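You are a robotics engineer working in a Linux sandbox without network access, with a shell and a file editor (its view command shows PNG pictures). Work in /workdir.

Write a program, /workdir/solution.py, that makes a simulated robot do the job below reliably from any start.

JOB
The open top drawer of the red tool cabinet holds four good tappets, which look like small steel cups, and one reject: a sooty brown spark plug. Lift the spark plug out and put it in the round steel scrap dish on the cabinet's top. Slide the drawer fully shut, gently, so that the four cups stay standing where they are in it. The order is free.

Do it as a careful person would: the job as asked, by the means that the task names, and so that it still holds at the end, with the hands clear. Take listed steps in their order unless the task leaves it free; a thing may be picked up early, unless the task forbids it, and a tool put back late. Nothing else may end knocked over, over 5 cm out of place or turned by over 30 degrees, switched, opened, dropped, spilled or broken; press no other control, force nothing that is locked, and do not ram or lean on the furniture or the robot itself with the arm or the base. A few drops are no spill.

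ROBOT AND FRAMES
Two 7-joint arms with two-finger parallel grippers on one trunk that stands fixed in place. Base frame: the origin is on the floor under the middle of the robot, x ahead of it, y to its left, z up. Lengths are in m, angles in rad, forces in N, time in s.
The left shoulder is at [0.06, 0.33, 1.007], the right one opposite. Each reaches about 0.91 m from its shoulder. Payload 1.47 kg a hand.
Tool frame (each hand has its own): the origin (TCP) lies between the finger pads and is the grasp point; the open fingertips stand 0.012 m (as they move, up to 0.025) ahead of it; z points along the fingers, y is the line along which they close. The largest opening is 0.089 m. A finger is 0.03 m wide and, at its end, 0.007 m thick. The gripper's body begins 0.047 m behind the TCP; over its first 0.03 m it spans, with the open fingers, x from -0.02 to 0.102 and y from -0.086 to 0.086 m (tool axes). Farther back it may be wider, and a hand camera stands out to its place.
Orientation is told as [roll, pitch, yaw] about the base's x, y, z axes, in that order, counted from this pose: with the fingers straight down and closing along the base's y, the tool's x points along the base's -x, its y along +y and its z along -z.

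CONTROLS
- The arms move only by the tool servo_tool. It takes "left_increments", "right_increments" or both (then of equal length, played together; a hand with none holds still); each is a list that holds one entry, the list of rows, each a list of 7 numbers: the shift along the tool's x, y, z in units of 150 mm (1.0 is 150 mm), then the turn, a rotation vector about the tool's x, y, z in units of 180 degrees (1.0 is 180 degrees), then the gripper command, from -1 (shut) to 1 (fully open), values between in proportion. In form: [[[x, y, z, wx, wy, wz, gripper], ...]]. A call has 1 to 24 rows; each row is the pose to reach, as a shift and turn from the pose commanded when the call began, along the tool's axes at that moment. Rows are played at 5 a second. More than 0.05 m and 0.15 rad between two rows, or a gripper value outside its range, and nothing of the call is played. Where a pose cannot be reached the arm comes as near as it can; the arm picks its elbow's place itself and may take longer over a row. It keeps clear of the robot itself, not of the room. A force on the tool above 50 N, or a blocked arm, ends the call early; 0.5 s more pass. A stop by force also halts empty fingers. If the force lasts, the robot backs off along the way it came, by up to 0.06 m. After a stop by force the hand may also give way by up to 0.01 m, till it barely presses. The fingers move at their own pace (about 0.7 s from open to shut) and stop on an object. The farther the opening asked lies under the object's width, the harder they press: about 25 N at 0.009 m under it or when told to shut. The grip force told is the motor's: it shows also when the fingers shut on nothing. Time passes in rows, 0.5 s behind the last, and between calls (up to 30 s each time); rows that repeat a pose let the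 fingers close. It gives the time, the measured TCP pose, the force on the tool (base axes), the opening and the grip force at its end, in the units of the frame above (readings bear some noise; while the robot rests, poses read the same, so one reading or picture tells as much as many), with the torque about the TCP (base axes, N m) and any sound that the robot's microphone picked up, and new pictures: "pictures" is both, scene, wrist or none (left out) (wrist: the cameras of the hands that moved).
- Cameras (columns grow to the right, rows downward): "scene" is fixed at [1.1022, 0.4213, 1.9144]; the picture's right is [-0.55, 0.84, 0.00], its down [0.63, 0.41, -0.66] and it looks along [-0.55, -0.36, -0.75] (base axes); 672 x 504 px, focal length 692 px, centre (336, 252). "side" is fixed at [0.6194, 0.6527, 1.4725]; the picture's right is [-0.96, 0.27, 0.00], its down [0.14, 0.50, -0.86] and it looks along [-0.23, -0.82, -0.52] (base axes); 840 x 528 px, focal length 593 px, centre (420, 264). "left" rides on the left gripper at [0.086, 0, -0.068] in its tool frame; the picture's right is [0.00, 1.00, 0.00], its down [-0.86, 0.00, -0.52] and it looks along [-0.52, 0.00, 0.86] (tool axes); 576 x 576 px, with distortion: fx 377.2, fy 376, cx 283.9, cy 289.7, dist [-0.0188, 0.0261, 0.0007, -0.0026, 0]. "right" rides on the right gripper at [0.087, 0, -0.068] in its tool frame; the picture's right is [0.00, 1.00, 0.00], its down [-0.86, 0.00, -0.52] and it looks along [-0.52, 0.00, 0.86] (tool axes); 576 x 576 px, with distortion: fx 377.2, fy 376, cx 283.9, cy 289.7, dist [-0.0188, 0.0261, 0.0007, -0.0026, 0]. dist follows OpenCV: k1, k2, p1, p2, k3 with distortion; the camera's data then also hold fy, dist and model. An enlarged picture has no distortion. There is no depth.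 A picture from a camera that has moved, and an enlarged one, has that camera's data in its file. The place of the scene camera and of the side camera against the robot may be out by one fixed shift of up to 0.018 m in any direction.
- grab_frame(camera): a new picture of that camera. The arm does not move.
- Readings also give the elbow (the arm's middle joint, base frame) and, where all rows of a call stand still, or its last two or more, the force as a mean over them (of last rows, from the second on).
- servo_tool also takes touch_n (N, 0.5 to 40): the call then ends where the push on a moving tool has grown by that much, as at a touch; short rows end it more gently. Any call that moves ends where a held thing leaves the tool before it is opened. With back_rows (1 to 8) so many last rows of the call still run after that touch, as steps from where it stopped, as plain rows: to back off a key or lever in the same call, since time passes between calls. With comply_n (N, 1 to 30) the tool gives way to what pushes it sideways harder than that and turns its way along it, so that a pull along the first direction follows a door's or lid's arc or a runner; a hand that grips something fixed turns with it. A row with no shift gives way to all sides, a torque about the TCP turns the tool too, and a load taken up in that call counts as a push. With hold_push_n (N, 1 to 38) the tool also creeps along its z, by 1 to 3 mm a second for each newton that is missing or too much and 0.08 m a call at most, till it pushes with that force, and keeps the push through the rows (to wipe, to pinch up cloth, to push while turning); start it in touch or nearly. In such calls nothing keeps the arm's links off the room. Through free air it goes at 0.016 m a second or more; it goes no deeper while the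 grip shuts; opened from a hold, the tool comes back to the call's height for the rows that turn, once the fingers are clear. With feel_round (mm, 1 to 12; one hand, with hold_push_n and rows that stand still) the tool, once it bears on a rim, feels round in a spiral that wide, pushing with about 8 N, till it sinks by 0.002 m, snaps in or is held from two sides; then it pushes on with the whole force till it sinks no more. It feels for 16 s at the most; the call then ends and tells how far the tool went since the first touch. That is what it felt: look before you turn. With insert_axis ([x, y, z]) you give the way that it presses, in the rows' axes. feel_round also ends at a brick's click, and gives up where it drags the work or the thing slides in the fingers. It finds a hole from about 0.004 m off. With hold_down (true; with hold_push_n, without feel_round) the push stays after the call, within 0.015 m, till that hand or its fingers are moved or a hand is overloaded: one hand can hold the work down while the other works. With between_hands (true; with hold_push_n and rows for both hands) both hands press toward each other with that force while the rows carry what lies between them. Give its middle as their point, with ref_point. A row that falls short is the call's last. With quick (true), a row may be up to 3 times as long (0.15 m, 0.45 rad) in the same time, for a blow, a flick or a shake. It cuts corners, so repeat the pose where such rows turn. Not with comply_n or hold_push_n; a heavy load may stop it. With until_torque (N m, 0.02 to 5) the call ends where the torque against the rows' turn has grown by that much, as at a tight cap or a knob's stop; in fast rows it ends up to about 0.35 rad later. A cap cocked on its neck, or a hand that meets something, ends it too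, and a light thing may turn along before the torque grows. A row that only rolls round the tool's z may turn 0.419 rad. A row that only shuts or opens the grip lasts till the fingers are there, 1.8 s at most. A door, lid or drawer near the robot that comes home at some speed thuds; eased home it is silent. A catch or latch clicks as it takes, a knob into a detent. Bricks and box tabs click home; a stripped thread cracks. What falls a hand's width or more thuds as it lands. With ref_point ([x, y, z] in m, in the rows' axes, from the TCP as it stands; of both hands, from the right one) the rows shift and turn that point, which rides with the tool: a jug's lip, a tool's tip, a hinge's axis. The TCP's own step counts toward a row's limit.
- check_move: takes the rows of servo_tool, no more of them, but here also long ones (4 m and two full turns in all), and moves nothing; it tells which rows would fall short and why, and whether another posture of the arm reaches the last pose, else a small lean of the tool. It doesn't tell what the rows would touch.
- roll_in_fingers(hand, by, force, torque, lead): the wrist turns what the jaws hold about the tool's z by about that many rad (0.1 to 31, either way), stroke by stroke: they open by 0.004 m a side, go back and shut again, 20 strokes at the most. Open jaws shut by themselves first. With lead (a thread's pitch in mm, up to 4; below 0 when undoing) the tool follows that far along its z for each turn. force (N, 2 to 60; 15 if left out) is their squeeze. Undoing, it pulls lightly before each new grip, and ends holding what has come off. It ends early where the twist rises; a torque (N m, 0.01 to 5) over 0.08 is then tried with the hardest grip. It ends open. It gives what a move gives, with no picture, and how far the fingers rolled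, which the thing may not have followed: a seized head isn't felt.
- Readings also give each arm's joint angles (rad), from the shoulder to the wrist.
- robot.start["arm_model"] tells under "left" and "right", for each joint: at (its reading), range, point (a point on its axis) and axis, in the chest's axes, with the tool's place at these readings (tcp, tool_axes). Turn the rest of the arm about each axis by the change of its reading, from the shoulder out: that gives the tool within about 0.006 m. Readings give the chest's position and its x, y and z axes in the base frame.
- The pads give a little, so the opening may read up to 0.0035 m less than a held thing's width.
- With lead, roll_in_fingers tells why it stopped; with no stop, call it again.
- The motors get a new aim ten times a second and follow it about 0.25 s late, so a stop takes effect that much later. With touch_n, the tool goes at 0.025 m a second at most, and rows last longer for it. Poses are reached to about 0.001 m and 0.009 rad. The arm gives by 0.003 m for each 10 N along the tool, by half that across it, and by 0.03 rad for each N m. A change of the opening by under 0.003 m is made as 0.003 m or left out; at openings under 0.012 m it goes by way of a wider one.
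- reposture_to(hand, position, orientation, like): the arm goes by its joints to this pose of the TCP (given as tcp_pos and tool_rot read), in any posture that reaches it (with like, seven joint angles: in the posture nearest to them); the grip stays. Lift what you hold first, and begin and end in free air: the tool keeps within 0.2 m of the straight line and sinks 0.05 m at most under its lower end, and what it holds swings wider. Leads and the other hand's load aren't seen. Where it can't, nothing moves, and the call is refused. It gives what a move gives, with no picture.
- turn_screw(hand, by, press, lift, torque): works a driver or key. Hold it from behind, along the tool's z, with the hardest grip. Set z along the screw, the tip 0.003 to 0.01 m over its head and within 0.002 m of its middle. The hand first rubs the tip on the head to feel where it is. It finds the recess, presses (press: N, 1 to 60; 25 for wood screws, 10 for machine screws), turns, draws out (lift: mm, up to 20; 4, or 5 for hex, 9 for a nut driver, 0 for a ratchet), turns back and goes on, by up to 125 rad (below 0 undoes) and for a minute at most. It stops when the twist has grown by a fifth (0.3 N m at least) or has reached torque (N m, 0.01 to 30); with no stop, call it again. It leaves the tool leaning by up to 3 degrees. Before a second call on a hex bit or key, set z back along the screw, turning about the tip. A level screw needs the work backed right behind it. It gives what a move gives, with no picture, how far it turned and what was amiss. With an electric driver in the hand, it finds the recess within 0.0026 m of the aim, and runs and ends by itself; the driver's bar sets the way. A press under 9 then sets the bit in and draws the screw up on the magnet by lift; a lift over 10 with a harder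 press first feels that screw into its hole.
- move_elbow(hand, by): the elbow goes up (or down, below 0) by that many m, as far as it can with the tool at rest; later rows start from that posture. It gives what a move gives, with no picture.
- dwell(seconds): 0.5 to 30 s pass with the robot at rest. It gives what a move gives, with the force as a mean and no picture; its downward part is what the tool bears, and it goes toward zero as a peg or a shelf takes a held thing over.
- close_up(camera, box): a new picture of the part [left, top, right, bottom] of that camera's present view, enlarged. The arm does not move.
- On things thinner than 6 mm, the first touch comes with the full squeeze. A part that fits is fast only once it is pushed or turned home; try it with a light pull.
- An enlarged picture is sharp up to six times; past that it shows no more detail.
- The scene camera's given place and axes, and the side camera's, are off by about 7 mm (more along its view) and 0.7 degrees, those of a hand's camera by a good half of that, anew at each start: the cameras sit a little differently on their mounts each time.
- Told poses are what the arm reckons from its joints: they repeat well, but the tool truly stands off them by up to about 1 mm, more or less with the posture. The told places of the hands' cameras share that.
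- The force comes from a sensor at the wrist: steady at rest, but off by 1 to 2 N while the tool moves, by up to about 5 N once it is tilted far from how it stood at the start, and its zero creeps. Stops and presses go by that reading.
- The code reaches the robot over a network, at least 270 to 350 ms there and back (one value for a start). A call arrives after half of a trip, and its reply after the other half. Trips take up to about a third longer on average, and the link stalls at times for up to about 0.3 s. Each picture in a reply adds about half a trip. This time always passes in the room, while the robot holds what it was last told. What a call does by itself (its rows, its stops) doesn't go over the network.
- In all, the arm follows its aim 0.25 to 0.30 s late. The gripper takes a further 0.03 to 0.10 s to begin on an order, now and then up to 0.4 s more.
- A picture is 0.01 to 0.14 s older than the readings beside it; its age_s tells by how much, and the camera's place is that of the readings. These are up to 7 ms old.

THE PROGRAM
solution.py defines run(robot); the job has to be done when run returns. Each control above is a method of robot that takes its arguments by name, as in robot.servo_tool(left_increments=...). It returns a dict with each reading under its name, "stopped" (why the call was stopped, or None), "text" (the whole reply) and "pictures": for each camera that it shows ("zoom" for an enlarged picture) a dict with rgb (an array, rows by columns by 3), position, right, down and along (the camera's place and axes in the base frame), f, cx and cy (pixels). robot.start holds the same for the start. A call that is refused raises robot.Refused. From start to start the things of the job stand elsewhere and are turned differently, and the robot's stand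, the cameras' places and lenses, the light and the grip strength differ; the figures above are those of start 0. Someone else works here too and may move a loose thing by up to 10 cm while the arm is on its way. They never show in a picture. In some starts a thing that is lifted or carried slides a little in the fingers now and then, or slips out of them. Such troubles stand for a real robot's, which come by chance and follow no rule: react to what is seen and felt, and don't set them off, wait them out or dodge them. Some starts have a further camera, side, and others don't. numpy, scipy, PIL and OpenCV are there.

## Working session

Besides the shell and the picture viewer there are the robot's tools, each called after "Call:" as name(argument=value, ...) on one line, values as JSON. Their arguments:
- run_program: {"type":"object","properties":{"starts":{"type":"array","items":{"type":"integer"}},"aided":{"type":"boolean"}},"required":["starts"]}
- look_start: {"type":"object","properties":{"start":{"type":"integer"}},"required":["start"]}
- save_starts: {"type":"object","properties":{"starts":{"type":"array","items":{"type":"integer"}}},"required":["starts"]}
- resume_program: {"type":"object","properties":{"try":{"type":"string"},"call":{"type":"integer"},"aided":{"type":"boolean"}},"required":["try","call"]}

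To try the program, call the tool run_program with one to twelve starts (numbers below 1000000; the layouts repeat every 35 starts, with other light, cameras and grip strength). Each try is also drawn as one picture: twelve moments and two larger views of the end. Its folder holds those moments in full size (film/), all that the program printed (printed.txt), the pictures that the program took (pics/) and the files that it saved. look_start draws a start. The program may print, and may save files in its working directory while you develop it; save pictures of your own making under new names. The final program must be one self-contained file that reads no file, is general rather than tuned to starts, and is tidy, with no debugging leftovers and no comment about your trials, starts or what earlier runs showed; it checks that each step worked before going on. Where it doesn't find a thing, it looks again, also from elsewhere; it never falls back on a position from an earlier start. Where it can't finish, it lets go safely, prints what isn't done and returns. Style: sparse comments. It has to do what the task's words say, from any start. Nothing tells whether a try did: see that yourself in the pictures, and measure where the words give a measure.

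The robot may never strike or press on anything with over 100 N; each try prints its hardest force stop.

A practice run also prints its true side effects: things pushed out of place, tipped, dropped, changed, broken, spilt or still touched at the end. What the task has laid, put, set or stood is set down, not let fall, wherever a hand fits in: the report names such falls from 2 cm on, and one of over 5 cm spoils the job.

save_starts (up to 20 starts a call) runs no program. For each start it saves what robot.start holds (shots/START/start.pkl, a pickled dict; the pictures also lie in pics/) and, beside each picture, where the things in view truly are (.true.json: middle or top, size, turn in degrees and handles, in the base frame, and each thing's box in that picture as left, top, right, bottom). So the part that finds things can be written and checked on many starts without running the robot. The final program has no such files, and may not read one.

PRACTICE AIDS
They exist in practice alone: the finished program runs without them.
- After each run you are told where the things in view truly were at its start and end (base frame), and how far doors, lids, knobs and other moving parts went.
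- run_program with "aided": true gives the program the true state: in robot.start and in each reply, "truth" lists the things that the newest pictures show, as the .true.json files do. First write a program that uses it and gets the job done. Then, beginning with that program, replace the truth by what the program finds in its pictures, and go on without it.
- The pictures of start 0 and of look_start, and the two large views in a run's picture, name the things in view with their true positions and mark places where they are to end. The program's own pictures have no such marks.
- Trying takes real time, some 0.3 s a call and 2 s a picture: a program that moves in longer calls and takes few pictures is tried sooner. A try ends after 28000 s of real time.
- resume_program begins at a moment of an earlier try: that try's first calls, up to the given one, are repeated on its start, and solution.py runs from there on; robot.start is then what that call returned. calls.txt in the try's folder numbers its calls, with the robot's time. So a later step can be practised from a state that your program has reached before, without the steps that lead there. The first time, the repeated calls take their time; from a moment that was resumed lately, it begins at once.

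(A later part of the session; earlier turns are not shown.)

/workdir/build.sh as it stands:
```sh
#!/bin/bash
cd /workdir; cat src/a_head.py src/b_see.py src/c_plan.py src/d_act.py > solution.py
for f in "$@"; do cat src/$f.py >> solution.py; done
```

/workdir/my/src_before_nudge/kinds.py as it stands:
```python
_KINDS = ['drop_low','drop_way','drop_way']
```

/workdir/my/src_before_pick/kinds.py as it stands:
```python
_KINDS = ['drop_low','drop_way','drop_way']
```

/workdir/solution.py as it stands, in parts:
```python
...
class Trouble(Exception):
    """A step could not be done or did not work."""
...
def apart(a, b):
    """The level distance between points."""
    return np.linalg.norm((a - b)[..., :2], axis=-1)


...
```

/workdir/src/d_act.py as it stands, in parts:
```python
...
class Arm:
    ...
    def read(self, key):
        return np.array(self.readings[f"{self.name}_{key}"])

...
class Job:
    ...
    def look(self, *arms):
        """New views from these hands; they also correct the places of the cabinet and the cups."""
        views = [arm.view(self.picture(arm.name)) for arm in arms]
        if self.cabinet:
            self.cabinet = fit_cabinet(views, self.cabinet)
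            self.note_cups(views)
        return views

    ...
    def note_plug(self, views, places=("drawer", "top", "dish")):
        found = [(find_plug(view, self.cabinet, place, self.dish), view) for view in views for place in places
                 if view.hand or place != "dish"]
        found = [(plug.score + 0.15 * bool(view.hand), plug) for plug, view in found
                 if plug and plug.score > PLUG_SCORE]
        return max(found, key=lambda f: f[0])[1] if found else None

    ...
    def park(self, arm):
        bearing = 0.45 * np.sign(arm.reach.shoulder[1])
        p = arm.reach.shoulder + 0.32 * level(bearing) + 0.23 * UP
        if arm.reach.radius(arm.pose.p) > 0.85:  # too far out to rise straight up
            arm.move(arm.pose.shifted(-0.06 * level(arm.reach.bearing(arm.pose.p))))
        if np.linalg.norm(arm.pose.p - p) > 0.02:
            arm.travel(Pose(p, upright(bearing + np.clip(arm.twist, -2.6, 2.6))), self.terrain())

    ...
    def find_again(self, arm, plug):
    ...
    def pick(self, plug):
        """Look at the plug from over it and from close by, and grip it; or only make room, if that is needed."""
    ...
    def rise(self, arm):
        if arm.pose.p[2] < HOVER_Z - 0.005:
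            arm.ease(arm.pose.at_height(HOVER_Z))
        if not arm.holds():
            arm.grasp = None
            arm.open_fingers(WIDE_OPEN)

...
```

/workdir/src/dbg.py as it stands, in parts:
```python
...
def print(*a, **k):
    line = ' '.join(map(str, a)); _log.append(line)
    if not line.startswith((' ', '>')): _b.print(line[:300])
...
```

```bash
cd /workdir && cat src/d_act.py
```

```text
# ---------------------------------------------------------------- moving

class Arm:
    def __init__(self, robot, name, readings):
        self.robot, self.name, self.readings = robot, name, readings
        self.reach = Reach(robot.start["arm_model"][name], np.array(robot.start["chest position"]))
        self.mount, self.opening, self.grasp = Mount(), WIDE_OPEN, None
        self.camera = self.pose.R.T @ (robot.start["pictures"][name]["position"] - self.pose.p)

    def read(self, key):
        return np.array(self.readings[f"{self.name}_{key}"])

    @property
    def pose(self):
        turned = Rotation.from_euler("xyz", self.read("tool_rot")).as_matrix()
        return Pose(self.read("tcp_pos"), turned @ upright(np.pi))

    @property
    def width(self):
        return float(self.read("gripper_width"))

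    @property
    def twist(self):
        return self.reach.twist_sign * self.read("joint angles")[6]

    def holds(self):
        return self.grasp is not None and 0.006 < self.width < 0.03 and self.read("grip_force") > 5

    def load(self):
        return [plug_points(self.grasp.body, self.grasp.axis)] if self.holds() else []

    def points(self, width=None):
        """The empty hand at this opening, or the hand as it is now."""
        if width is not None:
            return hand_points(width, self.camera)
        return np.vstack([hand_points(self.width, self.camera)] + self.load())

    def view(self, picture):
        pose, view = self.pose, View(picture, self.name)
        if self.width > 0.06 and len(self.mount.shots) < 4:
            self.mount.learn(View(picture), pose, self.width)
        view.position = view.position + self.mount.shift @ view.axes
        palm = box((-0.03, 0.03), (-0.052, 0.052), (-0.05, -0.047))
        parts = finger_parts(self.width) + [palm] + self.load()
        view.hide([pose.p + part @ pose.R.T for part in parts])
        return view

    def send(self, control, poses, **options):
        here, grip = self.pose, min(1.0, 2 * self.opening / WIDE_OPEN - 1)
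        rows = [[*(here.R.T @ (q.p - here.p) / 0.15), *(Rotation.from_matrix(here.R.T @ q.R).as_rotvec() / np.pi), grip]
                for q in poses]
        try:
            return control(**{f"{self.name}_increments": [np.array(rows, float).tolist()]}, **options)
        except self.robot.Refused as refusal:
            raise Trouble(f"a move was refused: {refusal}") from refusal

    def play(self, poses, touch=None):
        reply = self.send(self.robot.servo_tool, poses, **({"touch_n": touch} if touch else {}))
        self.readings.update(reply)
        return reply["stopped"]

    def grip(self, width):
        self.opening = width
        self.play([self.pose] * 4)

    def open_fingers(self, width):
        if abs(self.width - width) > 0.004:
            self.grip(width)

    def take(self, grasp):
        self.move(grasp.pose, 0.005, touch=8)
        self.grasp = grasp
        self.grip(0)
        if not self.holds():
            self.grasp = None
            self.grip(grasp.width)
            raise Trouble("the fingers missed the spark plug")

    def follow(self, path, step, touch=None):
        """Go along a path in rows of at most this step; tell why it was stopped, if it was."""
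        poses, last = [], self.pose
        for q, after in zip(path, path[1:] + [None]):
            if after is None or not after.near(last, step, min(0.12, 8 * step)):
                poses.append(q)
                last = q
        for chunk in np.array_split(poses, -(-len(poses) // 24)):
            if "fall short" in self.send(self.robot.check_move, chunk)["text"]:
                self.reach.failed.append(path[-1])
                raise Trouble(f"the {self.name} arm cannot follow a path")
            stopped = self.play(chunk, touch)
            if stopped:
                return stopped
        if not self.pose.near(path[-1], 0.002, 0.015) and self.pose.near(path[-1], 0.03, 0.12):
            return self.play(path[-1:], touch)
        return None

    def push(self, way, stages, limit):
        """Push along a line, in stages of (end, step); tell whether a force above the limit ended it."""
        start, idle = self.pose, self.read("contact_force")
        for end, step in stages:
            while (left := end - (self.pose.p - start.p) @ way) > 2 * step:
                ends = end - left + step * np.arange(1, min(24, int(left / step)) + 1)
                rows = [self.reach.stretched(start.shifted(way * distance)) for distance in ends]
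                if self.play(rows, limit) or (idle - self.read("contact_force")) @ way > limit:
                    return True
                if not self.pose.near(rows[-1], 0.008, 0.1):
                    raise Trouble(f"the {self.name} hand fell short in a push")
        return False

    def move(self, goal, step=0.03, touch=None):
        path = self.reach.path(self.pose, goal, self.twist, min(0.004, step / 2))
        stopped = self.follow(path, step, touch)
        if stopped or not self.pose.near(path[-1], 0.005, 0.04):
            self.reach.failed.append(goal)
            raise Trouble(f"the {self.name} hand did not get there: {stopped or 'it fell short'}")

    def ease(self, goal):
        """A slow move that ends at a touch."""
        self.move(goal, 0.012, touch=8)

    def climb(self, goal):
        """Go up or down, with care where that is near the things."""
        low, high = sorted((self.pose.p[2], goal.p[2]))
        if high - low > 0.003:
            (self.ease if low < DISH_Z + 0.05 else self.move)(goal)

    def travel(self, goal, terrain, gap=0.03):
        """Up, across as low as the gap allows, and down."""
        start, points = self.pose, self.points()
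        for z in np.arange(max(start.p[2], goal.p[2]), 1.35, 0.004):
            ends = [self.reach.stretched(q.at_height(z)) for q in (start, goal)]
            if (terrain.clear(ends, points, ROOMY, gap)
                    and terrain.clear(self.reach.path(*ends, self.twist, 0.012), points, ROOMY, gap)):
                break
        else:
            self.reach.failed.append(goal)
            raise Trouble("there is no free way")
        self.climb(ends[0])
        self.move(ends[1], 0.02 if self.holds() else 0.03)
        self.climb(goal)


# ---------------------------------------------------------------- the job

class Job:
    def __init__(self, robot):
        self.robot, self.readings = robot, dict(robot.start)
        self.arms = [Arm(robot, name, self.readings) for name in HANDS]
        self.fixed = [name for name in robot.start["pictures"] if name not in HANDS]
        self.cabinet = self.dish = None
        self.cups, self.clutter = [], np.zeros((0, 3))

    def terrain(self, opening=None, spare=None, nuts=None):
        cabinet = self.cabinet if opening is None else replace(self.cabinet, opening=opening)
        cups = [cup + (cabinet.opening - self.cabinet.opening) * cabinet.out for cup in self.cups
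                if not (spare and spare.distance(cup) < CUP_R + 0.002)]
        clutter = self.clutter
        for point, radius in [(self.dish, DISH_R + 0.02)] + ([(spare.middle, 0.05)] if spare else []):
            clutter = clutter[apart(clutter, point) > radius]
        return Terrain(cabinet, self.dish, cups, clutter, nuts)

    def picture(self, camera):
        return self.robot.grab_frame(camera=camera)["pictures"][camera]

    def fixed_views(self):
        return [View(self.picture(name)) for name in self.fixed]

    def look(self, *arms):
        """New views from these hands; they also correct the places of the cabinet and the cups."""
        views = [arm.view(self.picture(arm.name)) for arm in arms]
        if self.cabinet:
            self.cabinet = fit_cabinet(views, self.cabinet)
            self.note_cups(views)
        return views

    def note_cups(self, views):
        middle = self.cabinet.point(self.cabinet.opening / 2, 0, FLOOR_Z)
        for view in sorted(views, key=lambda v: -np.linalg.norm(v.position - middle)):
            cups = find_cups(view, self.cabinet)
            self.cups = cups + [old for old in self.cups if all(apart(old, new) > 2 * CUP_R for new in cups)]

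    def note_dish(self, views):
        """The view that shows the dish best, if any does. Fixed cameras are too coarse for small corrections."""
        found = [(*find_dish(view, self.cabinet), view) for view in views]
        point, score, view = max(found, key=lambda f: f[1] + (f[1] > DISH_SCORE and bool(f[2].hand)))
        if score <= DISH_SCORE:
            return None
        if view.hand or self.dish is None or apart(point, self.dish) > 0.045:
            self.dish = point
        return view

    def note_plug(self, views, places=("drawer", "top", "dish")):
        found = [(find_plug(view, self.cabinet, place, self.dish), view) for view in views for place in places
                 if view.hand or place != "dish"]
        found = [(plug.score + 0.15 * bool(view.hand), plug) for plug, view in found
                 if plug and plug.score > PLUG_SCORE]
        return max(found, key=lambda f: f[0])[1] if found else None

    def survey(self):
        """Find the cabinet and the dish, looking from further places where that is needed."""
        views = [arm.view(self.robot.start["pictures"][arm.name]) for arm in self.arms]
        views += [View(self.robot.start["pictures"][name]) for name in self.fixed]
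        self.cabinet = find_cabinet(views)
        for arm, bearing in itertools.product(self.arms, (0, 0.7)):
            if self.cabinet:
                break
            side = np.sign(arm.reach.shoulder[1])
            p = arm.reach.shoulder + 0.36 * level(side * bearing) + 0.27 * UP
            arm.move(Pose(p, upright(side * bearing + np.clip(arm.twist, -2.7, 2.7))))
            views += self.look(arm) + self.fixed_views()
            self.cabinet = find_cabinet(views)
        if not self.cabinet:
            raise Trouble("the cabinet was not found")
        self.note_cups([view for view in views if view.hand])
        if not self.note_dish(views):
            self.dish = self.cabinet.point(-DEPTH / 2, 0, DISH_Z)
            self.search_dish()
        self.clutter = find_clutter(views, self.cabinet, self.dish)

    def other(self, arm):
        return next(other for other in self.arms if other is not arm)

    def park(self, arm):
        bearing = 0.45 * np.sign(arm.reach.shoulder[1])
        p = arm.reach.shoulder + 0.32 * level(bearing) + 0.23 * UP
        if arm.reach.radius(arm.pose.p) > 0.85:  # too far out to rise straight up
            arm.move(arm.pose.shifted(-0.06 * level(arm.reach.bearing(arm.pose.p))))
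        if np.linalg.norm(arm.pose.p - p) > 0.02:
            arm.travel(Pose(p, upright(bearing + np.clip(arm.twist, -2.6, 2.6))), self.terrain())

    def peer(self, point, arm=None):
        """Bring a hand's camera over a point and look."""
        arm = arm or min(self.arms, key=lambda a: a.reach.radius(point))
        self.park(self.other(arm))
        bearing = arm.reach.bearing(point)
        radius = np.clip(arm.reach.radius(point) - 0.04, 0.3, 0.62)
        p = np.append((arm.reach.shoulder + radius * level(bearing))[:2], 1.14)
        twist = np.clip(wrap(self.cabinet.yaw - bearing), -2.7, 2.7)
        arm.travel(Pose(p, upright(bearing + twist)), self.terrain(), 0.05)
        if not arm.holds():
            arm.open_fingers(WIDE_OPEN)
        return self.look(arm)

    def search_dish(self, arm=None):
        """A hand's view of the dish: from over the place where it is thought to be, else from others."""
        self.note_dish(self.fixed_views())
        for point in [self.dish] + [self.cabinet.point(-0.15, v, MAT_Z) for v in (0, 0.2, -0.2)]:
            if view := self.note_dish(self.peer(point, arm)):
                return view
        raise Trouble("the dish was not found")

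    def search_plug(self):
        """Look from where the hands are, then from over the dish, the drawer and the top."""
        views = self.look(*self.arms) + self.fixed_views()
        self.note_dish(views)
        plug = self.note_plug(views)
        spots = [(self.cabinet.opening / 2, v) for v in (0, 0.2, -0.2)] + [(-0.18, v) for v in (0.17, -0.17)]
        for point in [self.dish] + [self.cabinet.point(u, v, FLOOR_Z) for u, v in spots]:
            if plug:
                break
            views = self.peer(point)
            self.note_dish(views)
            plug = self.note_plug(views)
        return plug

    def plan_in_dish(self, arm, terrain, grasp, spread=0.0):
        if spread:
            shifts = grid(*[np.linspace(-spread, spread, 9)] * 2, [0]).T
            shifts = shifts[np.linalg.norm(shifts, axis=1) < 1.05 * spread]
        else:
            shifts = -np.outer([0, 0.008, 0.016], level(arm.reach.bearing(self.dish)))
        return plan_release(arm, terrain, grasp, self.dish + shifts, 40 * np.linalg.norm(shifts, axis=1), DISH_FLOOR_Z)

    def plan_on_top(self, arm, terrain):
        """A free place on the top, best near the other arm."""
        spots = self.cabinet.point(*grid((-0.07, -0.15), np.arange(-0.24, 0.25, 0.06)), MAT_Z)
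        spots = spots[apart(spots, self.dish) > DISH_R + 0.07]
        prices = 30 * ramp(self.other(arm).reach.radius(spots), 0.6, 1.6)
        return plan_release(arm, terrain, arm.grasp, spots, prices, MAT_Z)

    def choose_grasp(self, plug):
        """The arm and grasp that serve best for both taking and laying; (None, None) if there is none."""
        terrain, best = self.terrain(spare=plug), (np.inf, None, None)
        for arm in self.arms:
            for grasp in plan_grasps(arm, terrain, plug):
                cost = grasp.cost + apart(arm.pose.p, grasp.pose.p) + 0.1 * angle_between(arm.pose.R, grasp.pose.R)
                if cost + 2 < best[0]:
                    release = self.plan_in_dish(arm, terrain, grasp)
                    cost += release[0] if release else 16 + 30 * (plug.place == "top")
                    if cost < best[0]:
                        best = cost, arm, grasp
        return best[1:]

    def hover(self, arm, pose, plug):
        self.park(self.other(arm))
        arm.travel(pose.at_height(HOVER_Z), self.terrain(spare=plug))

    def close_in(self, arm, grasp, plug):
        close = grasp.pose.shifted(0.035 * UP)
        if not arm.pose.near(close, 0.012, 0.12):
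            self.hover(arm, grasp.pose, plug)
        arm.open_fingers(grasp.width)
        arm.ease(close)

    def find_again(self, arm, plug):
        seen = self.note_plug(self.look(arm), [plug.place])
        if seen is None:
            self.rise(arm)
            self.park(arm)
        if seen is None or apart(seen.body, plug.body) > 0.03:
            raise Trouble("the spark plug is no longer where it was seen")
        return seen

    def pick(self, plug):
        """Look at the plug from over it and from close by, and grip it; or only make room, if that is needed."""
        arm, grasp = self.choose_grasp(plug)
        if grasp:
            self.hover(arm, grasp.pose, plug)
            arm.open_fingers(WIDE_OPEN)
            plug = self.find_again(arm, plug)
        else:
            plug = self.note_plug(self.peer(plug.body), [plug.place]) or plug
        arm, grasp = self.choose_grasp(plug)
        depth = self.cabinet.local(plug.middle)[0]
        cramped = plug.place == "drawer" and depth < 0.08 and (grasp is None or grasp.cost > 5)
        if cramped and self.draw_out(0.11 - depth):
            return
        if grasp:
            self.close_in(arm, grasp, plug)
            expected, plug = plug, self.find_again(arm, plug)
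            if apart(plug.body, expected.body) < 0.004 and plug.axis @ expected.axis > 0.995:
                grasp = replace(grasp, pose=grasp.pose.shifted(plug.body - expected.body))
            else:
                arm, grasp = self.choose_grasp(plug)
        if grasp:
            self.close_in(arm, grasp, plug)
            arm.take(grasp)
        else:
            self.nudge(plug)

    def nudge(self, plug):
        """Push the plug to where the fingers can get at it."""
        terrain = self.terrain(spare=plug)
        plans = [(*plan, arm) for arm in self.arms if (plan := plan_nudge(arm, terrain, plug))]
        if not plans:
            raise Trouble("the fingers cannot get at the spark plug")
        _, start, end, arm = min(plans, key=lambda plan: plan[0])
        self.hover(arm, start, plug)
        arm.grip(0)
        arm.ease(start.shifted(0.03 * UP))
        arm.move(start, 0.004, touch=5)
        arm.move(end, 0.003, touch=5)
        self.rise(arm)

    def draw_out(self, by):
        """Open the drawer further, as far as its runners and the robot's own place allow."""
        wanted = min(TRAVEL - 0.015, self.cabinet.opening + by)
        for arm in self.arms:
            u, v = self.cabinet.local(arm.reach.shoulder)
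            if abs(v) < PANEL_V + 0.08:
                wanted = min(wanted, u - HANDLE_DEPTH - 0.09)
        if wanted < self.cabinet.opening + 0.02:
            return False
        self.slide(wanted)
        return True

    def deliver(self, arm):
        """Lay the held plug in the dish (True), or on the top for the other arm if this one cannot reach."""
        for _ in range(5):
            terrain, dish = self.terrain(), self.dish
            release = self.plan_in_dish(arm, terrain, arm.grasp)
            if release is None:
                self.lay_on_top(arm)
                return False
            self.carry(arm, release[1].shifted(-0.03 * release[1].R[:, 0] + 0.034 * UP), terrain)
            view = self.note_dish(self.look(arm)) or self.search_dish(arm)
            if apart(self.dish, dish) < 0.02:
                terrain = self.terrain(nuts=find_nuts(view, self.cabinet, self.dish))
                release = self.plan_in_dish(arm, terrain, arm.grasp, spread=0.024)
                if release:
                    self.let_go(arm, release[1], terrain)
                    return True
        raise Trouble("the hand did not get over the dish")

    def lay_on_top(self, arm):
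        terrain = self.terrain()
        release = self.plan_on_top(arm, terrain)
        if release is None:
            raise Trouble("there is no place to lay the spark plug")
        self.let_go(arm, release[1], terrain)

    def carry(self, arm, goal, terrain):
        arm.travel(goal, terrain, 0.011)
        if not arm.holds():
            raise Trouble("the spark plug slipped out of the fingers")

    def let_go(self, arm, pose, terrain):
        start = pose.shifted(0.036 * UP)
        self.carry(arm, start, terrain)
        stopped = arm.follow(arm.reach.path(start, pose, arm.twist, 0.001), 0.003, touch=3)
        if stopped and arm.holds() and arm.pose.p[2] > pose.p[2] + 0.018:
            arm.reach.failed.append(pose)
            raise Trouble("something is in the way of laying the spark plug down")
        arm.grip(max(arm.width, HEXAGON_WIDTH) + PLAY)
        arm.grasp = None
        self.rise(arm)

    def rise(self, arm):
        if arm.pose.p[2] < HOVER_Z - 0.005:
            arm.ease(arm.pose.at_height(HOVER_Z))
        if not arm.holds():
            arm.grasp = None
            arm.open_fingers(WIDE_OPEN)

    def scrap_plug(self):
        """Seek, take and lay the plug until it is seen in the dish."""
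        laid = False
        for _ in range(16):
            try:
                if holder := next((arm for arm in self.arms if arm.holds()), None):
                    laid = self.deliver(holder)
                elif plug := self.search_plug():
                    if plug.place == "dish":
                        return
                    laid = False
                    self.pick(plug)
                elif laid:
                    print("the spark plug was laid in the dish, but it cannot be made out there")
                    return
                elif not self.draw_out(TRAVEL):
                    break
            except Trouble as trouble:
                self.recover(trouble)
        raise Trouble("the spark plug was not found or could not be carried")

    def slide(self, opening):
        """Slide the drawer with the shut fingers, slowly. True if it came to bear on a stop."""
        sign = 1 if opening > max(self.cabinet.opening, 0) else -1
        before, after = self.terrain(), self.terrain(opening)
        plans = [(*plan, arm) for arm in self.arms if (plan := plan_stroke(arm, before, after, sign))]
        if not plans:
            raise Trouble("no hand reaches the drawer")
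        _, contact, arm = min(plans, key=lambda plan: plan[0])
        self.park(self.other(arm))
        arm.travel(contact.shifted(0.12 * UP - RUN_UP * sign * self.cabinet.out), before)
        self.look(arm)
        way, length = sign * self.cabinet.out, RUN_UP + sign * (opening - self.cabinet.opening)
        start = contact.shifted(self.cabinet.front - before.cabinet.front - RUN_UP * way)
        arm.grip(0)
        arm.ease(start)
        stages = [(RUN_UP + 0.01, 0.002), (length - 0.03, 0.005), (length + (0 if opening else 0.025), 0.002)]
        try:
            stopped = arm.push(way, stages, limit=12)
        finally:
            moved = max(0, (arm.pose.p - start.p) @ way - RUN_UP)
            self.cups = [cup + moved * way for cup in self.cups]
            self.cabinet = replace(self.cabinet, opening=max(0, self.cabinet.opening + sign * moved))
            arm.move(arm.pose.shifted(-0.025 * way), 0.005)
        self.rise(arm)
        self.look(arm)
        return stopped

    def shut_drawer(self):
        for _ in range(4):
            try:
                if self.slide(0) and self.cabinet.opening < 0.005:
                    return
            except Trouble as trouble:
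                self.recover(trouble)
        raise Trouble(f"it seems to stay {self.cabinet.opening:.3f} m open")

    def recover(self, trouble):
        print("trying again:", trouble)
        for arm in self.arms:
            with suppress(Trouble):
                self.rise(arm)

    def withdraw(self):
        """Lay down what is still held, on the top or where it came from, and take the hands away."""
        for arm in self.arms:
            with suppress(Trouble):
                if arm.holds():
                    self.lay_on_top(arm)
            with suppress(Trouble):
                if arm.holds():
                    self.let_go(arm, arm.grasp.pose, self.terrain())
            try:
                self.rise(arm)
                self.park(arm)
            except Trouble as trouble:
                print(f"not done: taking the {arm.name} hand away ({trouble})")


def run(robot):
    job = Job(robot)
    steps = [("finding the cabinet and the dish", job.survey),
             ("putting the spark plug in the dish", job.scrap_plug),
             ("shutting the drawer", job.shut_drawer)]
    try:
        while steps:
            steps[0][1]()
            steps.pop(0)
    except Trouble as trouble:
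        print(f"not done: {'; '.join(name for name, _ in steps)} ({trouble})")
    if job.cabinet:
        job.withdraw()
```

```bash
cd /workdir && python - <<'EOF'
import re
p='src/d_act.py'
s=open(p).read()
old=s[s.index("    def find_again(self"):s.index("    def pick(self")]
new='''    def find_again(self, arm, plug):
        seen = self.note_plug(self.look(arm), [plug.place])
        if seen is None:
            arm.reach.failed.append(arm.pose)
            self.rise(arm)
            self.park(arm)
            raise Trouble("the spark plug is no longer where it was seen")
        return seen

'''
s=s.replace(old,new)
old='''            expected, plug = plug, self.find_again(arm, plug)
            if apart(plug.body, expected.body) < 0.004'''
new='''            expected, plug = plug, self.find_again(arm, plug)
            if apart(plug.body, expected.body) > 0.03:
                raise Trouble("the spark plug has moved")
            if apart(plug.body, expected.body) < 0.004'''
assert old in s
s=s.replace(old,new)
open(p,'w').write(s)
EOF
./build.sh; awk 'length>120{print FILENAME": "FNR}' solution.py; python -m pyflakes solution.py 2>/dev/null; cat src/stage.py src/kinds.py; cat src/dbg.py; cat tsurvey.py
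```

```text
def _fresh(spy, job):
    for a in job.arms: job.rise(a); job.park(a)
    st = dict(spy.start); st.update(spy.last)
    st['pictures'] = {n: spy.grab_frame(camera=n)['pictures'][n] for n in spy.start['pictures']}
    spy.start = st
    print('> STAGED')
    return spy

def _stage(spy):
    rng = np.random.default_rng(int(spy.start['pictures']['scene']['rgb'].sum()))
    kind = _KINDS[rng.integers(len(_KINDS))]
    print('kind', kind)
    if kind in ('in', 'out'):
        job = Job(spy); job.survey(); o = 0.22 - rng.uniform(.04, .1) if kind == 'in' else 0.36
        print('opening', o); job.slide(o)
        return _fresh(spy, job)
    if kind == 'move':
        job = Job(spy); job.survey(); plug = job.search_plug()
        job.pick(plug)
        arm = next(a for a in job.arms if a.holds()); g = arm.grasp; ter = job.terrain()
        for _ in range(999):
            mid = plug.middle + rng.uniform(.04, .1) * level(rng.uniform(0, 7)); Q = turn(UP * rng.uniform(-1.6, 1.6))
            q = Pose(mid + Q @ (g.pose.p - plug.middle) + .003 * UP, Q @ g.pose.R)
            if np.isfinite(arm.reach.cost(q.p, q.R)) and abs(arm.reach.split(q.p, q.R)[1]) < 2.7 and ter.clear([q], np.vstack([arm.points(.034), arm.points()]), TIGHT): break
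        print('moved to', np.round(job.cabinet.local(mid), 3), np.round(np.degrees(Rotation.from_matrix(Q).as_rotvec()[2])))
        arm.travel(q.shifted(.15 * UP), ter); arm.ease(q.shifted(.036 * UP)); job.let_go(arm, q, ter)
        return _fresh(spy, job)
    if kind.startswith('drop'):
        play = Arm.play; state = {'done': False}
        z, frac = rng.uniform(.9, 1.0), rng.uniform(.1, .6)
        def dropping(self, poses, touch=None):
            if not state['done'] and self.holds():
                k = None
                if kind == 'drop_low' and poses[-1].p[2] > z: k = next(k for k, q in enumerate(poses) if q.p[2] > z)
                if kind == 'drop_way' and apart(poses[-1].p, self.pose.p) > .05: k = int(frac * len(poses))
                if k is not None:
                    state['done'] = True; play(self, poses[:k + 1], touch); print('dropped at', self.pose.p)
                    self.opening = .026; play(self, [self.pose] * 3); self.opening = 0; play(self, [self.pose] * 4)
                    return 'staged drop'
            return play(self, poses, touch)
        Arm.play = dropping
    if kind == 'belief':
        deliver, pick = Job.deliver, Job.pick; state = set()
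        def d(self, arm):
            if 'd' not in state:
                state.add('d'); self.dish = self.dish + .1 * level(rng.uniform(0, 7)); print('dish belief', self.dish)
            return deliver(self, arm)
        def p(self, plug):
            if 'p' not in state:
                state.add('p'); plug = replace(plug, body=plug.body + rng.uniform(.04, .09) * level(self.cabinet.yaw + rng.uniform(-.6, .6))); print('plug belief', plug.middle)
            return pick(self, plug)
        Job.deliver, Job.pick = d, p
    return spy
_KINDS = ['in','out','move','move','drop_low']


# ---- debug
import traceback as _tb
_run = run
_T = {}
import builtins as _b
_log = []
def print(*a, **k):
    line = ' '.join(map(str, a)); _log.append(line)
    if not line.startswith((' ', '>')): _b.print(line[:300])
def _truth(r):
    t = r.get('truth') if hasattr(r, 'get') else None
    if not t: return
    if isinstance(t, dict): t = [x for v in t.values() for x in (v['things'] if isinstance(v, dict) else v)]
    for x in t: _T[x['name']] = x
class _Spy:
    def __init__(s, robot):
        s._r = robot; s.start = robot.start; s.Refused = robot.Refused; _truth(robot.start)
    def __getattr__(s, name):
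        f = getattr(s._r, name)
        def g(**kw):
            r = f(**kw); _truth(r)
            if name == 'servo_tool': s.last = r
            if name == 'check_move':
                if 'fall short' in r['text']: print('   CHECK', r['text'][:400])
            elif name == 'grab_frame':
                print('   frame', kw['camera'], 't', r.get('t'))
            else:
                h = 'left' if 'left_increments' in kw or kw.get('hand') == 'left' else 'right'
                n = len(kw.get(h + '_increments', [[]])[0])
                snd = [l for l in r['text'].split('\n') if 'sound' in l.lower() or 'heard' in l.lower()]
                print('   %s %s n%d t%.1f p%s F%s w%.4f g%.0f q7 %.2f %s %s' % (name[:5], h[0], n, r['t'], r[h + '_tcp_pos'], r[h + '_contact_force'], r[h + '_gripper_width'], r[h + '_grip_force'], r[h + '_joint angles'][6], r['stopped'] or '', snd or ''))
            return r
        return g
def _stage(r): return r
def _wrap(cls, name, after=None):
    f = getattr(cls, name)
    def g(self, *a, **k):
        if not after: print('>', name, *[x.name for x in a if isinstance(x, Arm)])
        r = f(self, *a, **k)
        if after: after(self, r, *a)
        return r
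    setattr(cls, name, g)
def _cab(job, r, *a):
    c = job.cabinet
    if not c: return
    s = '  cab %.4f %.4f %.4f open %.4f cups %s' % (c.x, c.y, c.yaw, c.opening, [np.round(c.local(p), 3).tolist() for p in job.cups])
    d = _T.get('top tool cabinet drawer')
    if d:
        ax = unit(np.array(d['axis'])); o = np.array(d['handles'][0]) - ax * (d['now'] + .032)
        s += ' ERR u %.4f v %.4f yaw %.4f open %.4f' % (*(-np.array(c.local(o))), wrap(c.yaw - np.arctan2(ax[1], ax[0])), c.opening - d['now'])
    print(s, 'mount', [np.round(x.mount.shift, 4).tolist() for x in job.arms])
def _plug(job, r, *a):
    s = '  plug %s' % (r and '%s %s hd %.1f sc %.2f' % (r.place, np.round(r.middle, 4), np.degrees(np.arctan2(r.axis[1], r.axis[0])), r.score))
    t = _T.get('sooty spark plug')
    if t and r: s += ' ERR %s true yaw %s' % (np.round(r.middle - t['centre'], 4), t['yaw'])
    print(s)
def _dish(job, r, *a):
    s = '  dish %s %s' % (r and (r.hand or 'fixed'), job.dish is not None and np.round(job.dish, 4))
    t = _T.get('steel parts dish')
    if t and r: s += ' ERR %s' % np.round(job.dish - t['centre'], 4)[:2]
    print(s)
def _grasp(job, r, *a):
    arm, g = r
    print('  grasp', arm and (arm.name, round(g.cost, 2), g.width, np.round(g.body, 4), 'tilt', np.round(np.degrees(np.linalg.norm(arm.reach.split(g.pose.p, g.pose.R)[0])))))
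for _n in ('search_plug', 'pick', 'draw_out', 'nudge', 'deliver', 'lay_on_top', 'let_go', 'slide', 'peer', 'search_dish'): _wrap(Job, _n)
_wrap(Job, 'look', _cab); _wrap(Job, 'survey', _cab); _wrap(Job, 'note_plug', _plug); _wrap(Job, 'note_dish', _dish); _wrap(Job, 'choose_grasp', _grasp)
def _rel(job, r, arm, terrain, g, *a):
    if r and arm.holds():
        q = r[1]; m = q.p + q.R @ (g.body + PLUG_MIDDLE * g.axis)
        print('  release cost %.1f tilt %.0f tw %.2f fall %.4f off %s' % (r[0], np.degrees(np.linalg.norm(arm.reach.split(q.p, q.R)[0])), arm.reach.split(q.p, q.R)[1], m[2] - DISH_FLOOR_Z - PLUG_R, np.round(m - job.dish, 3)[:2]))
_wrap(Job, 'plan_in_dish', _rel)
_fn = find_nuts
def find_nuts(view, cabinet, dish):
    import pickle; pickle.dump((view.cam, view.position, np.uint8(view.free), cabinet.__dict__, dish), open('nuts.pkl', 'wb'))
    return _fn(view, cabinet, dish)
def run(robot):
    try: _run(_stage(_Spy(robot)))
    except Exception: print(_tb.format_exc()[-290:]); print(' ' + _tb.format_exc())
    finally:
        open('log.txt', 'w').write('\n'.join(_log) + '\n')
        _b.print(' '.join(l.split()[1] for l in _log if l.startswith('>')), '| grasps', sum(l.startswith('  grasp') for l in _log))
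import pickle,json,sys,numpy as np,cv2
from multiprocessing import Pool
import solution as S
from tplan import true_cab
class R:
    def __init__(s,st): s.start=st
def truth(i):
    T={}
    for c in ('scene','side','left','right'):
        try: t=json.load(open(f'shots/{i}/pics/000_{c}.true.json'))
        except FileNotFoundError: continue
        for x in (t['things'] if isinstance(t,dict) else t): T[x['name']]=x
    return T
def one(a):
    i,noside=a
    st=pickle.load(open(f'shots/{i}/start.pkl','rb'))
    if noside: st['pictures'].pop('side',None)
    T=truth(i); d=T['top tool cabinet drawer']; ax=S.unit(np.array(d['axis'])); o=np.array(d['handles'][0])-ax*(d['now']+.032)
    job=S.Job(R(st)); job.search_dish=lambda *a: setattr(job,'miss',1)
    try: job.survey()
    except Exception as e: return i,None,repr(e)
    c=job.cabinet; u,v=c.local(o)
    views=[a.view(st['pictures'][a.name]) for a in job.arms]+[S.View(st['pictures'][n]) for n in job.fixed]
    pl=job.note_plug(views)
    return i,[-u,-v,S.wrap(c.yaw-np.arctan2(ax[1],ax[0])),-u+c.opening-d['now'],np.nan if hasattr(job,'miss') else S.apart(job.dish,np.array(T['steel parts dish']['centre'])), S.apart(pl.middle,np.array(T['sooty spark plug']['centre'])) if pl else np.nan],(pl and (pl.place,round(float(pl.score),2)),len(job.cups))
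if __name__=='__main__':
    cv2.setNumThreads(1); np.set_printoptions(precision=1,suppress=True,linewidth=200)
    ids=list(map(int,sys.argv[2:])) or range(35)
    with Pool(2) as P: r=P.map(one,[(i,int(sys.argv[1])) for i in ids])
    E=np.array([x[1] for x in r if x[1]])*1e3
    print('rms',np.sqrt(np.nanmean(E**2,0)),'max',np.nanmax(abs(E),0))
    for i,e,x in r:
        if e is None or np.isnan(e).any() or abs(np.array(e)).max()>.012 or x[0][0]!='drawer': print(i,e and np.array(e)*1e3,x)
```

```bash
cd /workdir && time python tsurvey.py 0; time python tsurvey.py 1; python - <<'EOF'
import ast,re
s=open('solution.py').read()
t=ast.parse(s)
names=set()
for n in ast.walk(t):
    if isinstance(n,(ast.FunctionDef,ast.ClassDef)): names.add(n.name)
    if isinstance(n,ast.Name) and isinstance(n.ctx,ast.Store): names.add(n.id)
print([n for n in names if len(re.findall(r'\b'+n+r'\b',s))<2])
EOF
./build.sh dbg stage kinds
```

```text
rms [2.3 2.4 7.2 1.9 4.5 4.4] max [ 5.6  5.3 23.   4.2  8.9 12.8]
3 [ 4.5  4.2  8.5  1.1  5.2 12.8] (('drawer', 0.8), 4)
7 [ 2.   1.6 23.   2.4  4.9  9.7] (('drawer', 0.73), 4)
17 [ -0.1   0.9 -12.3  -2.    6.4   5.6] (('drawer', 0.72), 4)
18 [ 3.6  4.9 21.3  2.   4.1  5.6] (('drawer', 0.77), 4)
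rms [2.2 2.5 6.3 1.9 4.5 4.5] max [ 5.5  6.1 19.1  4.2  8.8 12.8]
3 [ 4.3  6.1  6.2  1.1  5.7 12.8] (('drawer', 0.8), 4)
7 [ 1.8  2.  19.1  2.8  5.3  9.9] (('drawer', 0.74), 4)
18 [ 2.1  4.8 18.6  1.7  2.8  5.2] (('drawer', 0.76), 4)
['run']
real	0m58.176s
user	1m38.839s
sys	0m3.739s

real	0m54.466s
user	1m30.807s
sys	0m3.613s
```

Call:
run_program(starts=[19,9,12,21,23,2,6,32,34,8], aided=true)

```text
start 19: the program ran to its end; ended at 259 s after 129 calls; force stops 0; side effects: none; picture: runs/018_start19/film.png
truly, at the start (base frame, m): sooty spark plug middle [0.587, 0.05, 0.848], turned -135.0 degrees; steel parts dish middle [0.725, -0.035, 0.981], turned -136.0 degrees; top tool cabinet drawer middle [0.633, 0.145, 0.863], slid to 0.22 (shut 0.0, open 0.375); bucket tappet middle [0.487, 0.008, 0.85], turned -135.0 degrees; rusty nut middle [0.709, -0.05, 0.978], turned -136.0 degrees; rusty washer middle [0.708, -0.02, 0.975], turned -16.0 degrees
truly, at the end (base frame, m): sooty spark plug middle [0.724, -0.015, 0.984], turned -162.0 degrees; steel parts dish middle [0.725, -0.035, 0.981], turned -136.0 degrees; top tool cabinet drawer middle [0.789, -0.011, 0.863], slid to -0.0 (shut 0.0, open 0.375)
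truly, parts that move: top tool cabinet drawer slides from 0 (shut) to 375 (open) mm: 220 at the start, -0 to 266.5 on the way, -0 at the end; second tool cabinet drawer slides from 0 (shut) to 375 (open) mm: 0 at the start, 0 to 0 on the way, 0 at the end; third tool cabinet drawer slides from 0 (shut) to 375 (open) mm: 0 at the start, 0 to 0 on the way, 0 at the end
kind in
opening 0.13908549892158034
slide STAGED search_plug pick peer draw_out slide search_plug pick deliver let_go search_plug slide | grasps 4

start 9: the program ran to its end; ended at 257 s after 134 calls; force stops 0; side effects: none; picture: runs/018_start9/film.png
truly, at the start (base frame, m): sooty spark plug middle [0.657, 0.121, 0.848], turned -135.0 degrees; steel parts dish middle [0.86, -0.174, 0.981], turned 139.0 degrees; top tool cabinet drawer middle [0.704, 0.215, 0.863], slid to 0.22 (shut 0.0, open 0.375); bucket tappet middle [0.558, 0.079, 0.85], turned -135.0 degrees
truly, at the end (base frame, m): sooty spark plug middle [0.869, -0.175, 0.984], turned -5.0 degrees; steel parts dish middle [0.86, -0.174, 0.981], turned 139.0 degrees; top tool cabinet drawer middle [0.859, 0.06, 0.863], slid to -0.0 (shut 0.0, open 0.375)
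truly, parts that move: top tool cabinet drawer slides from 0 (shut) to 375 (open) mm: 220 at the start, -0 to 270.2 on the way, -0 at the end; second tool cabinet drawer slides from 0 (shut) to 375 (open) mm: 0 at the start, 0 to 0 on the way, 0 at the end; third tool cabinet drawer slides from 0 (shut) to 375 (open) mm: 0 at the start, 0 to 0 on the way, 0 at the end; fourth tool cabinet drawer slides from 0 (shut) to 375 (open) mm: 0 at the start, 0 to 0 on the way, 0 at the end
kind drop_low
dropped at [0.6471 0.123  0.9262]
trying again: the right hand did not get there: staged drop
search_plug pick deliver search_plug pick draw_out slide search_plug pick deliver let_go search_plug slide | grasps 6

start 12: the program ran to its end; ended at 219 s after 117 calls; force stops 0; side effects: none; picture: runs/018_start12/film.png
truly, at the start (base frame, m): sooty spark plug middle [0.587, 0.05, 0.848], turned -135.0 degrees; steel parts dish middle [0.762, -0.064, 0.981], turned 136.0 degrees; top tool cabinet drawer middle [0.633, 0.145, 0.863], slid to 0.22 (shut 0.0, open 0.375)
truly, at the end (base frame, m): sooty spark plug middle [0.74, -0.077, 0.984], turned -148.0 degrees; steel parts dish middle [0.762, -0.064, 0.981], turned 136.0 degrees; top tool cabinet drawer middle [0.789, -0.011, 0.863], slid to -0.0 (shut 0.0, open 0.375)
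truly, parts that move: top tool cabinet drawer slides from 0 (shut) to 375 (open) mm: 220 at the start, -0 to 220 on the way, -0 at the end; second tool cabinet drawer slides from 0 (shut) to 375 (open) mm: 0 at the start, 0 to 0 on the way, 0 at the end; third tool cabinet drawer slides from 0 (shut) to 375 (open) mm: 0 at the start, 0 to 0 on the way, 0 at the end
kind move
moved to [0.104 0.072] -53.0
search_plug pick let_go STAGED search_plug pick deliver let_go search_plug slide | grasps 4

start 21: the program ran to its end; ended at 217 s after 115 calls; force stops 0; side effects: none; picture: runs/018_start21/film.png
truly, at the start (base frame, m): sooty spark plug middle [0.587, 0.05, 0.848], turned -135.0 degrees; steel parts dish middle [0.797, -0.288, 0.981], turned -178.0 degrees; top tool cabinet drawer middle [0.633, 0.145, 0.863], slid to 0.22 (shut 0.0, open 0.375)
truly, at the end (base frame, m): sooty spark plug middle [0.778, -0.269, 0.987], turned 172.0 degrees; steel parts dish middle [0.797, -0.288, 0.981], turned -178.0 degrees; top tool cabinet drawer middle [0.789, -0.011, 0.863], slid to -0.0 (shut 0.0, open 0.375)
truly, parts that move: top tool cabinet drawer slides from 0 (shut) to 375 (open) mm: 220 at the start, -0 to 220 on the way, -0 at the end; second tool cabinet drawer slides from 0 (shut) to 375 (open) mm: 0 at the start, 0 to 0 on the way, 0 at the end; third tool cabinet drawer slides from 0 (shut) to 375 (open) mm: 0 at the start, 0 to 0 on the way, 0 at the end; fourth tool cabinet drawer slides from 0 (shut) to 375 (open) mm: 0 at the start, 0 to 0 on the way, 0 at the end
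kind move
moved to [0.088 0.062] -48.0
search_plug pick let_go STAGED search_plug pick deliver let_go search_plug slide | grasps 4

start 23: the program ran to its end; ended at 193 s after 97 calls; force stops 0; side effects: none; picture: runs/018_start23/film.png
truly, at the start (base frame, m): sooty spark plug middle [0.622, 0.085, 0.848], turned -135.0 degrees; steel parts dish middle [0.775, 0.017, 0.981], turned 58.0 degrees; top tool cabinet drawer middle [0.669, 0.18, 0.863], slid to 0.22 (shut 0.0, open 0.375); bucket tappet middle [0.523, 0.043, 0.85], turned -135.0 degrees
truly, at the end (base frame, m): sooty spark plug middle [0.751, 0.02, 0.986], turned 156.0 degrees; steel parts dish middle [0.775, 0.017, 0.981], turned 58.0 degrees; top tool cabinet drawer middle [0.824, 0.025, 0.863], slid to -0.0 (shut 0.0, open 0.375)
truly, parts that move: top tool cabinet drawer slides from 0 (shut) to 375 (open) mm: 220 at the start, -0 to 354.6 on the way, -0 at the end; second tool cabinet drawer slides from 0 (shut) to 375 (open) mm: 0 at the start, 0 to 0 on the way, 0 at the end; third tool cabinet drawer slides from 0 (shut) to 375 (open) mm: 0 at the start, 0 to 0 on the way, 0 at the end
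kind out
opening 0.36
slide STAGED search_plug pick deliver let_go search_plug slide | grasps 2

start 2: the program ran to its end; ended at 221 s after 111 calls; force stops 0; side effects: none; picture: runs/018_start2/film.png
truly, at the start (base frame, m): sooty spark plug middle [0.45, -0.379, 0.848], turned -180.0 degrees; steel parts dish middle [0.324, -0.716, 0.981], turned 62.0 degrees; top tool cabinet drawer middle [0.55, -0.346, 0.863], slid to 0.22 (shut 0.0, open 0.375); rusty nut middle [0.334, -0.697, 0.978], turned 62.0 degrees; rusty washer middle [0.304, -0.706, 0.975], turned 102.0 degrees; rusty washer middle [0.344, -0.724, 0.975], turned -178.0 degrees; rusty nut middle [0.315, -0.736, 0.978], turned 142.0 degrees; bucket tappet middle [0.35, -0.339, 0.85], turned 180.0 degrees
truly, at the end (base frame, m): sooty spark plug middle [0.322, -0.724, 0.984], turned 78.0 degrees; steel parts dish middle [0.324, -0.716, 0.981], turned 62.0 degrees; top tool cabinet drawer middle [0.55, -0.566, 0.863], slid to -0.0 (shut 0.0, open 0.375); rusty nut middle [0.334, -0.697, 0.978], turned 62.0 degrees; rusty washer middle [0.304, -0.706, 0.975], turned 102.0 degrees; rusty washer middle [0.344, -0.724, 0.975], turned -178.0 degrees; rusty nut middle [0.314, -0.738, 0.978], turned 143.0 degrees; bucket tappet middle [0.35, -0.56, 0.85], turned 180.0 degrees; bucket tappet middle [0.55, -0.56, 0.85], turned 180.0 degrees
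truly, parts that move: top tool cabinet drawer slides from 0 (shut) to 375 (open) mm: 220 at the start, -0 to 220 on the way, -0 at the end; third tool cabinet drawer slides from 0 (shut) to 375 (open) mm: 0 at the start, 0 to 0 on the way, 0 at the end; fourth tool cabinet drawer slides from 0 (shut) to 375 (open) mm: 0 at the start, 0 to 0 on the way, 0 at the end; second tool cabinet drawer slides from 0 (shut) to 375 (open) mm: 0 at the start, 0 to 0 on the way, 0 at the end
kind move
moved to [0.108 0.061] -73.0
search_plug pick let_go STAGED search_plug pick deliver let_go search_plug slide | grasps 4

start 6: the program ran to its end; ended at 213 s after 117 calls; force stops 0; side effects: none; picture: runs/018_start6/film.png
truly, at the start (base frame, m): sooty spark plug middle [0.38, 0.5, 0.848], turned -90.0 degrees; steel parts dish middle [0.545, 0.406, 0.981], turned -51.0 degrees; top tool cabinet drawer middle [0.346, 0.6, 0.863], slid to 0.22 (shut 0.0, open 0.375); rusty washer middle [0.529, 0.391, 0.975], turned 69.0 degrees; rusty nut middle [0.53, 0.422, 0.978], turned 29.0 degrees; rusty nut middle [0.559, 0.389, 0.978], turned -51.0 degrees; rusty washer middle [0.562, 0.42, 0.975], turned -11.0 degrees; bucket tappet middle [0.339, 0.4, 0.85], turned -90.0 degrees
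truly, at the end (base frame, m): sooty spark plug middle [0.547, 0.416, 0.984], turned 134.0 degrees; steel parts dish middle [0.545, 0.406, 0.981], turned -51.0 degrees; top tool cabinet drawer middle [0.566, 0.6, 0.863], slid to -0.0 (shut 0.0, open 0.375); rusty nut middle [0.528, 0.425, 0.978], turned 33.0 degrees; rusty washer middle [0.53, 0.39, 0.975], turned 69.0 degrees; rusty washer middle [0.562, 0.42, 0.975], turned -11.0 degrees; rusty nut middle [0.56, 0.388, 0.978], turned -51.0 degrees; bucket tappet middle [0.559, 0.399, 0.85], turned -90.0 degrees
truly, parts that move: top tool cabinet drawer slides from 0 (shut) to 375 (open) mm: 220 at the start, -0 to 248.9 on the way, -0 at the end; second tool cabinet drawer slides from 0 (shut) to 375 (open) mm: 0 at the start, 0 to 0 on the way, 0 at the end; third tool cabinet drawer slides from 0 (shut) to 375 (open) mm: 0 at the start, 0 to 0 on the way, 0 at the end; fourth tool cabinet drawer slides from 0 (shut) to 375 (open) mm: 0 at the start, 0 to 0 on the way, 0 at the end
kind drop_low
dropped at [0.3745 0.5011 0.9596]
trying again: the left hand did not get there: staged drop
search_plug pick deliver search_plug pick peer draw_out slide search_plug pick draw_out deliver let_go search_plug slide | grasps 6

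start 32: the program ran to its end; ended at 195 s after 95 calls; force stops 0; side effects: none; picture: runs/018_start32/film.png
truly, at the start (base frame, m): sooty spark plug middle [0.657, 0.021, 0.848], turned -45.0 degrees; steel parts dish middle [0.814, 0.09, 0.981], turned -112.0 degrees; top tool cabinet drawer middle [0.562, 0.068, 0.863], slid to 0.22 (shut 0.0, open 0.375); bucket tappet middle [0.445, 0.176, 0.85], turned -45.0 degrees; safety goggles middle [0.663, 0.395, 0.997], turned -35.0 degrees; bucket tappet middle [0.501, 0.12, 0.85], turned -45.0 degrees
truly, at the end (base frame, m): sooty spark plug middle [0.803, 0.114, 0.985], turned -32.0 degrees; steel parts dish middle [0.814, 0.09, 0.981], turned -112.0 degrees; top tool cabinet drawer middle [0.718, 0.223, 0.863], slid to -0.0 (shut 0.0, open 0.375); safety goggles middle [0.663, 0.395, 0.997], turned -35.0 degrees
truly, parts that move: top tool cabinet drawer slides from 0 (shut) to 375 (open) mm: 220 at the start, -0 to 353 on the way, -0 at the end; second tool cabinet drawer slides from 0 (shut) to 375 (open) mm: 0 at the start, 0 to 0 on the way, 0 at the end
kind out
opening 0.36
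slide STAGED search_plug pick deliver let_go search_plug slide | grasps 2

start 34: the program ran to its end; ended at 241 s after 122 calls; force stops 0; side effects: none; picture: runs/018_start34/film.png
truly, at the start (base frame, m): sooty spark plug middle [0.587, 0.05, 0.848], turned -135.0 degrees; steel parts dish middle [0.845, -0.245, 0.981], turned -87.0 degrees; top tool cabinet drawer middle [0.633, 0.145, 0.863], slid to 0.22 (shut 0.0, open 0.375); bucket tappet middle [0.487, 0.008, 0.85], turned -135.0 degrees
truly, at the end (base frame, m): sooty spark plug middle [0.83, -0.244, 0.987], turned -160.0 degrees; steel parts dish middle [0.845, -0.245, 0.981], turned -87.0 degrees; top tool cabinet drawer middle [0.789, -0.011, 0.863], slid to -0.0 (shut 0.0, open 0.375)
truly, parts that move: top tool cabinet drawer slides from 0 (shut) to 375 (open) mm: 220 at the start, -0 to 220 on the way, -0 at the end; second tool cabinet drawer slides from 0 (shut) to 375 (open) mm: 0 at the start, 0 to 0 on the way, 0 at the end
kind move
moved to [0.046 0.039] 2.0
search_plug pick let_go STAGED search_plug pick deliver let_go search_plug slide | grasps 5

start 8: the program ran to its end; ended at 185 s after 97 calls; force stops 0; side effects: none; picture: runs/018_start8/film.png
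truly, at the start (base frame, m): sooty spark plug middle [0.587, 0.05, 0.848], turned -135.0 degrees; steel parts dish middle [0.822, -0.301, 0.981], turned -155.0 degrees; top tool cabinet drawer middle [0.633, 0.145, 0.863], slid to 0.22 (shut 0.0, open 0.375); bucket tappet middle [0.487, 0.008, 0.85], turned -135.0 degrees
truly, at the end (base frame, m): sooty spark plug middle [0.828, -0.285, 0.984], turned -179.0 degrees; steel parts dish middle [0.822, -0.301, 0.981], turned -154.0 degrees; top tool cabinet drawer middle [0.789, -0.011, 0.863], slid to -0.0 (shut 0.0, open 0.375)
truly, parts that move: top tool cabinet drawer slides from 0 (shut) to 375 (open) mm: 220 at the start, -0 to 220 on the way, -0 at the end; second tool cabinet drawer slides from 0 (shut) to 375 (open) mm: 0 at the start, 0 to 0 on the way, 0 at the end; third tool cabinet drawer slides from 0 (shut) to 375 (open) mm: 0 at the start, 0 to 0 on the way, 0 at the end; fourth tool cabinet drawer slides from 0 (shut) to 375 (open) mm: 0 at the start, 0 to 0 on the way, 0 at the end
kind drop_low
dropped at [0.5813 0.0533 0.9815]
trying again: the right hand did not get there: staged drop
search_plug pick deliver search_plug pick deliver let_go search_plug slide | grasps 4
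```

```bash
cd /workdir && echo "_KINDS = ['belief']" > src/kinds.py && ./build.sh dbg stage kinds
```

```text
(no output)
```

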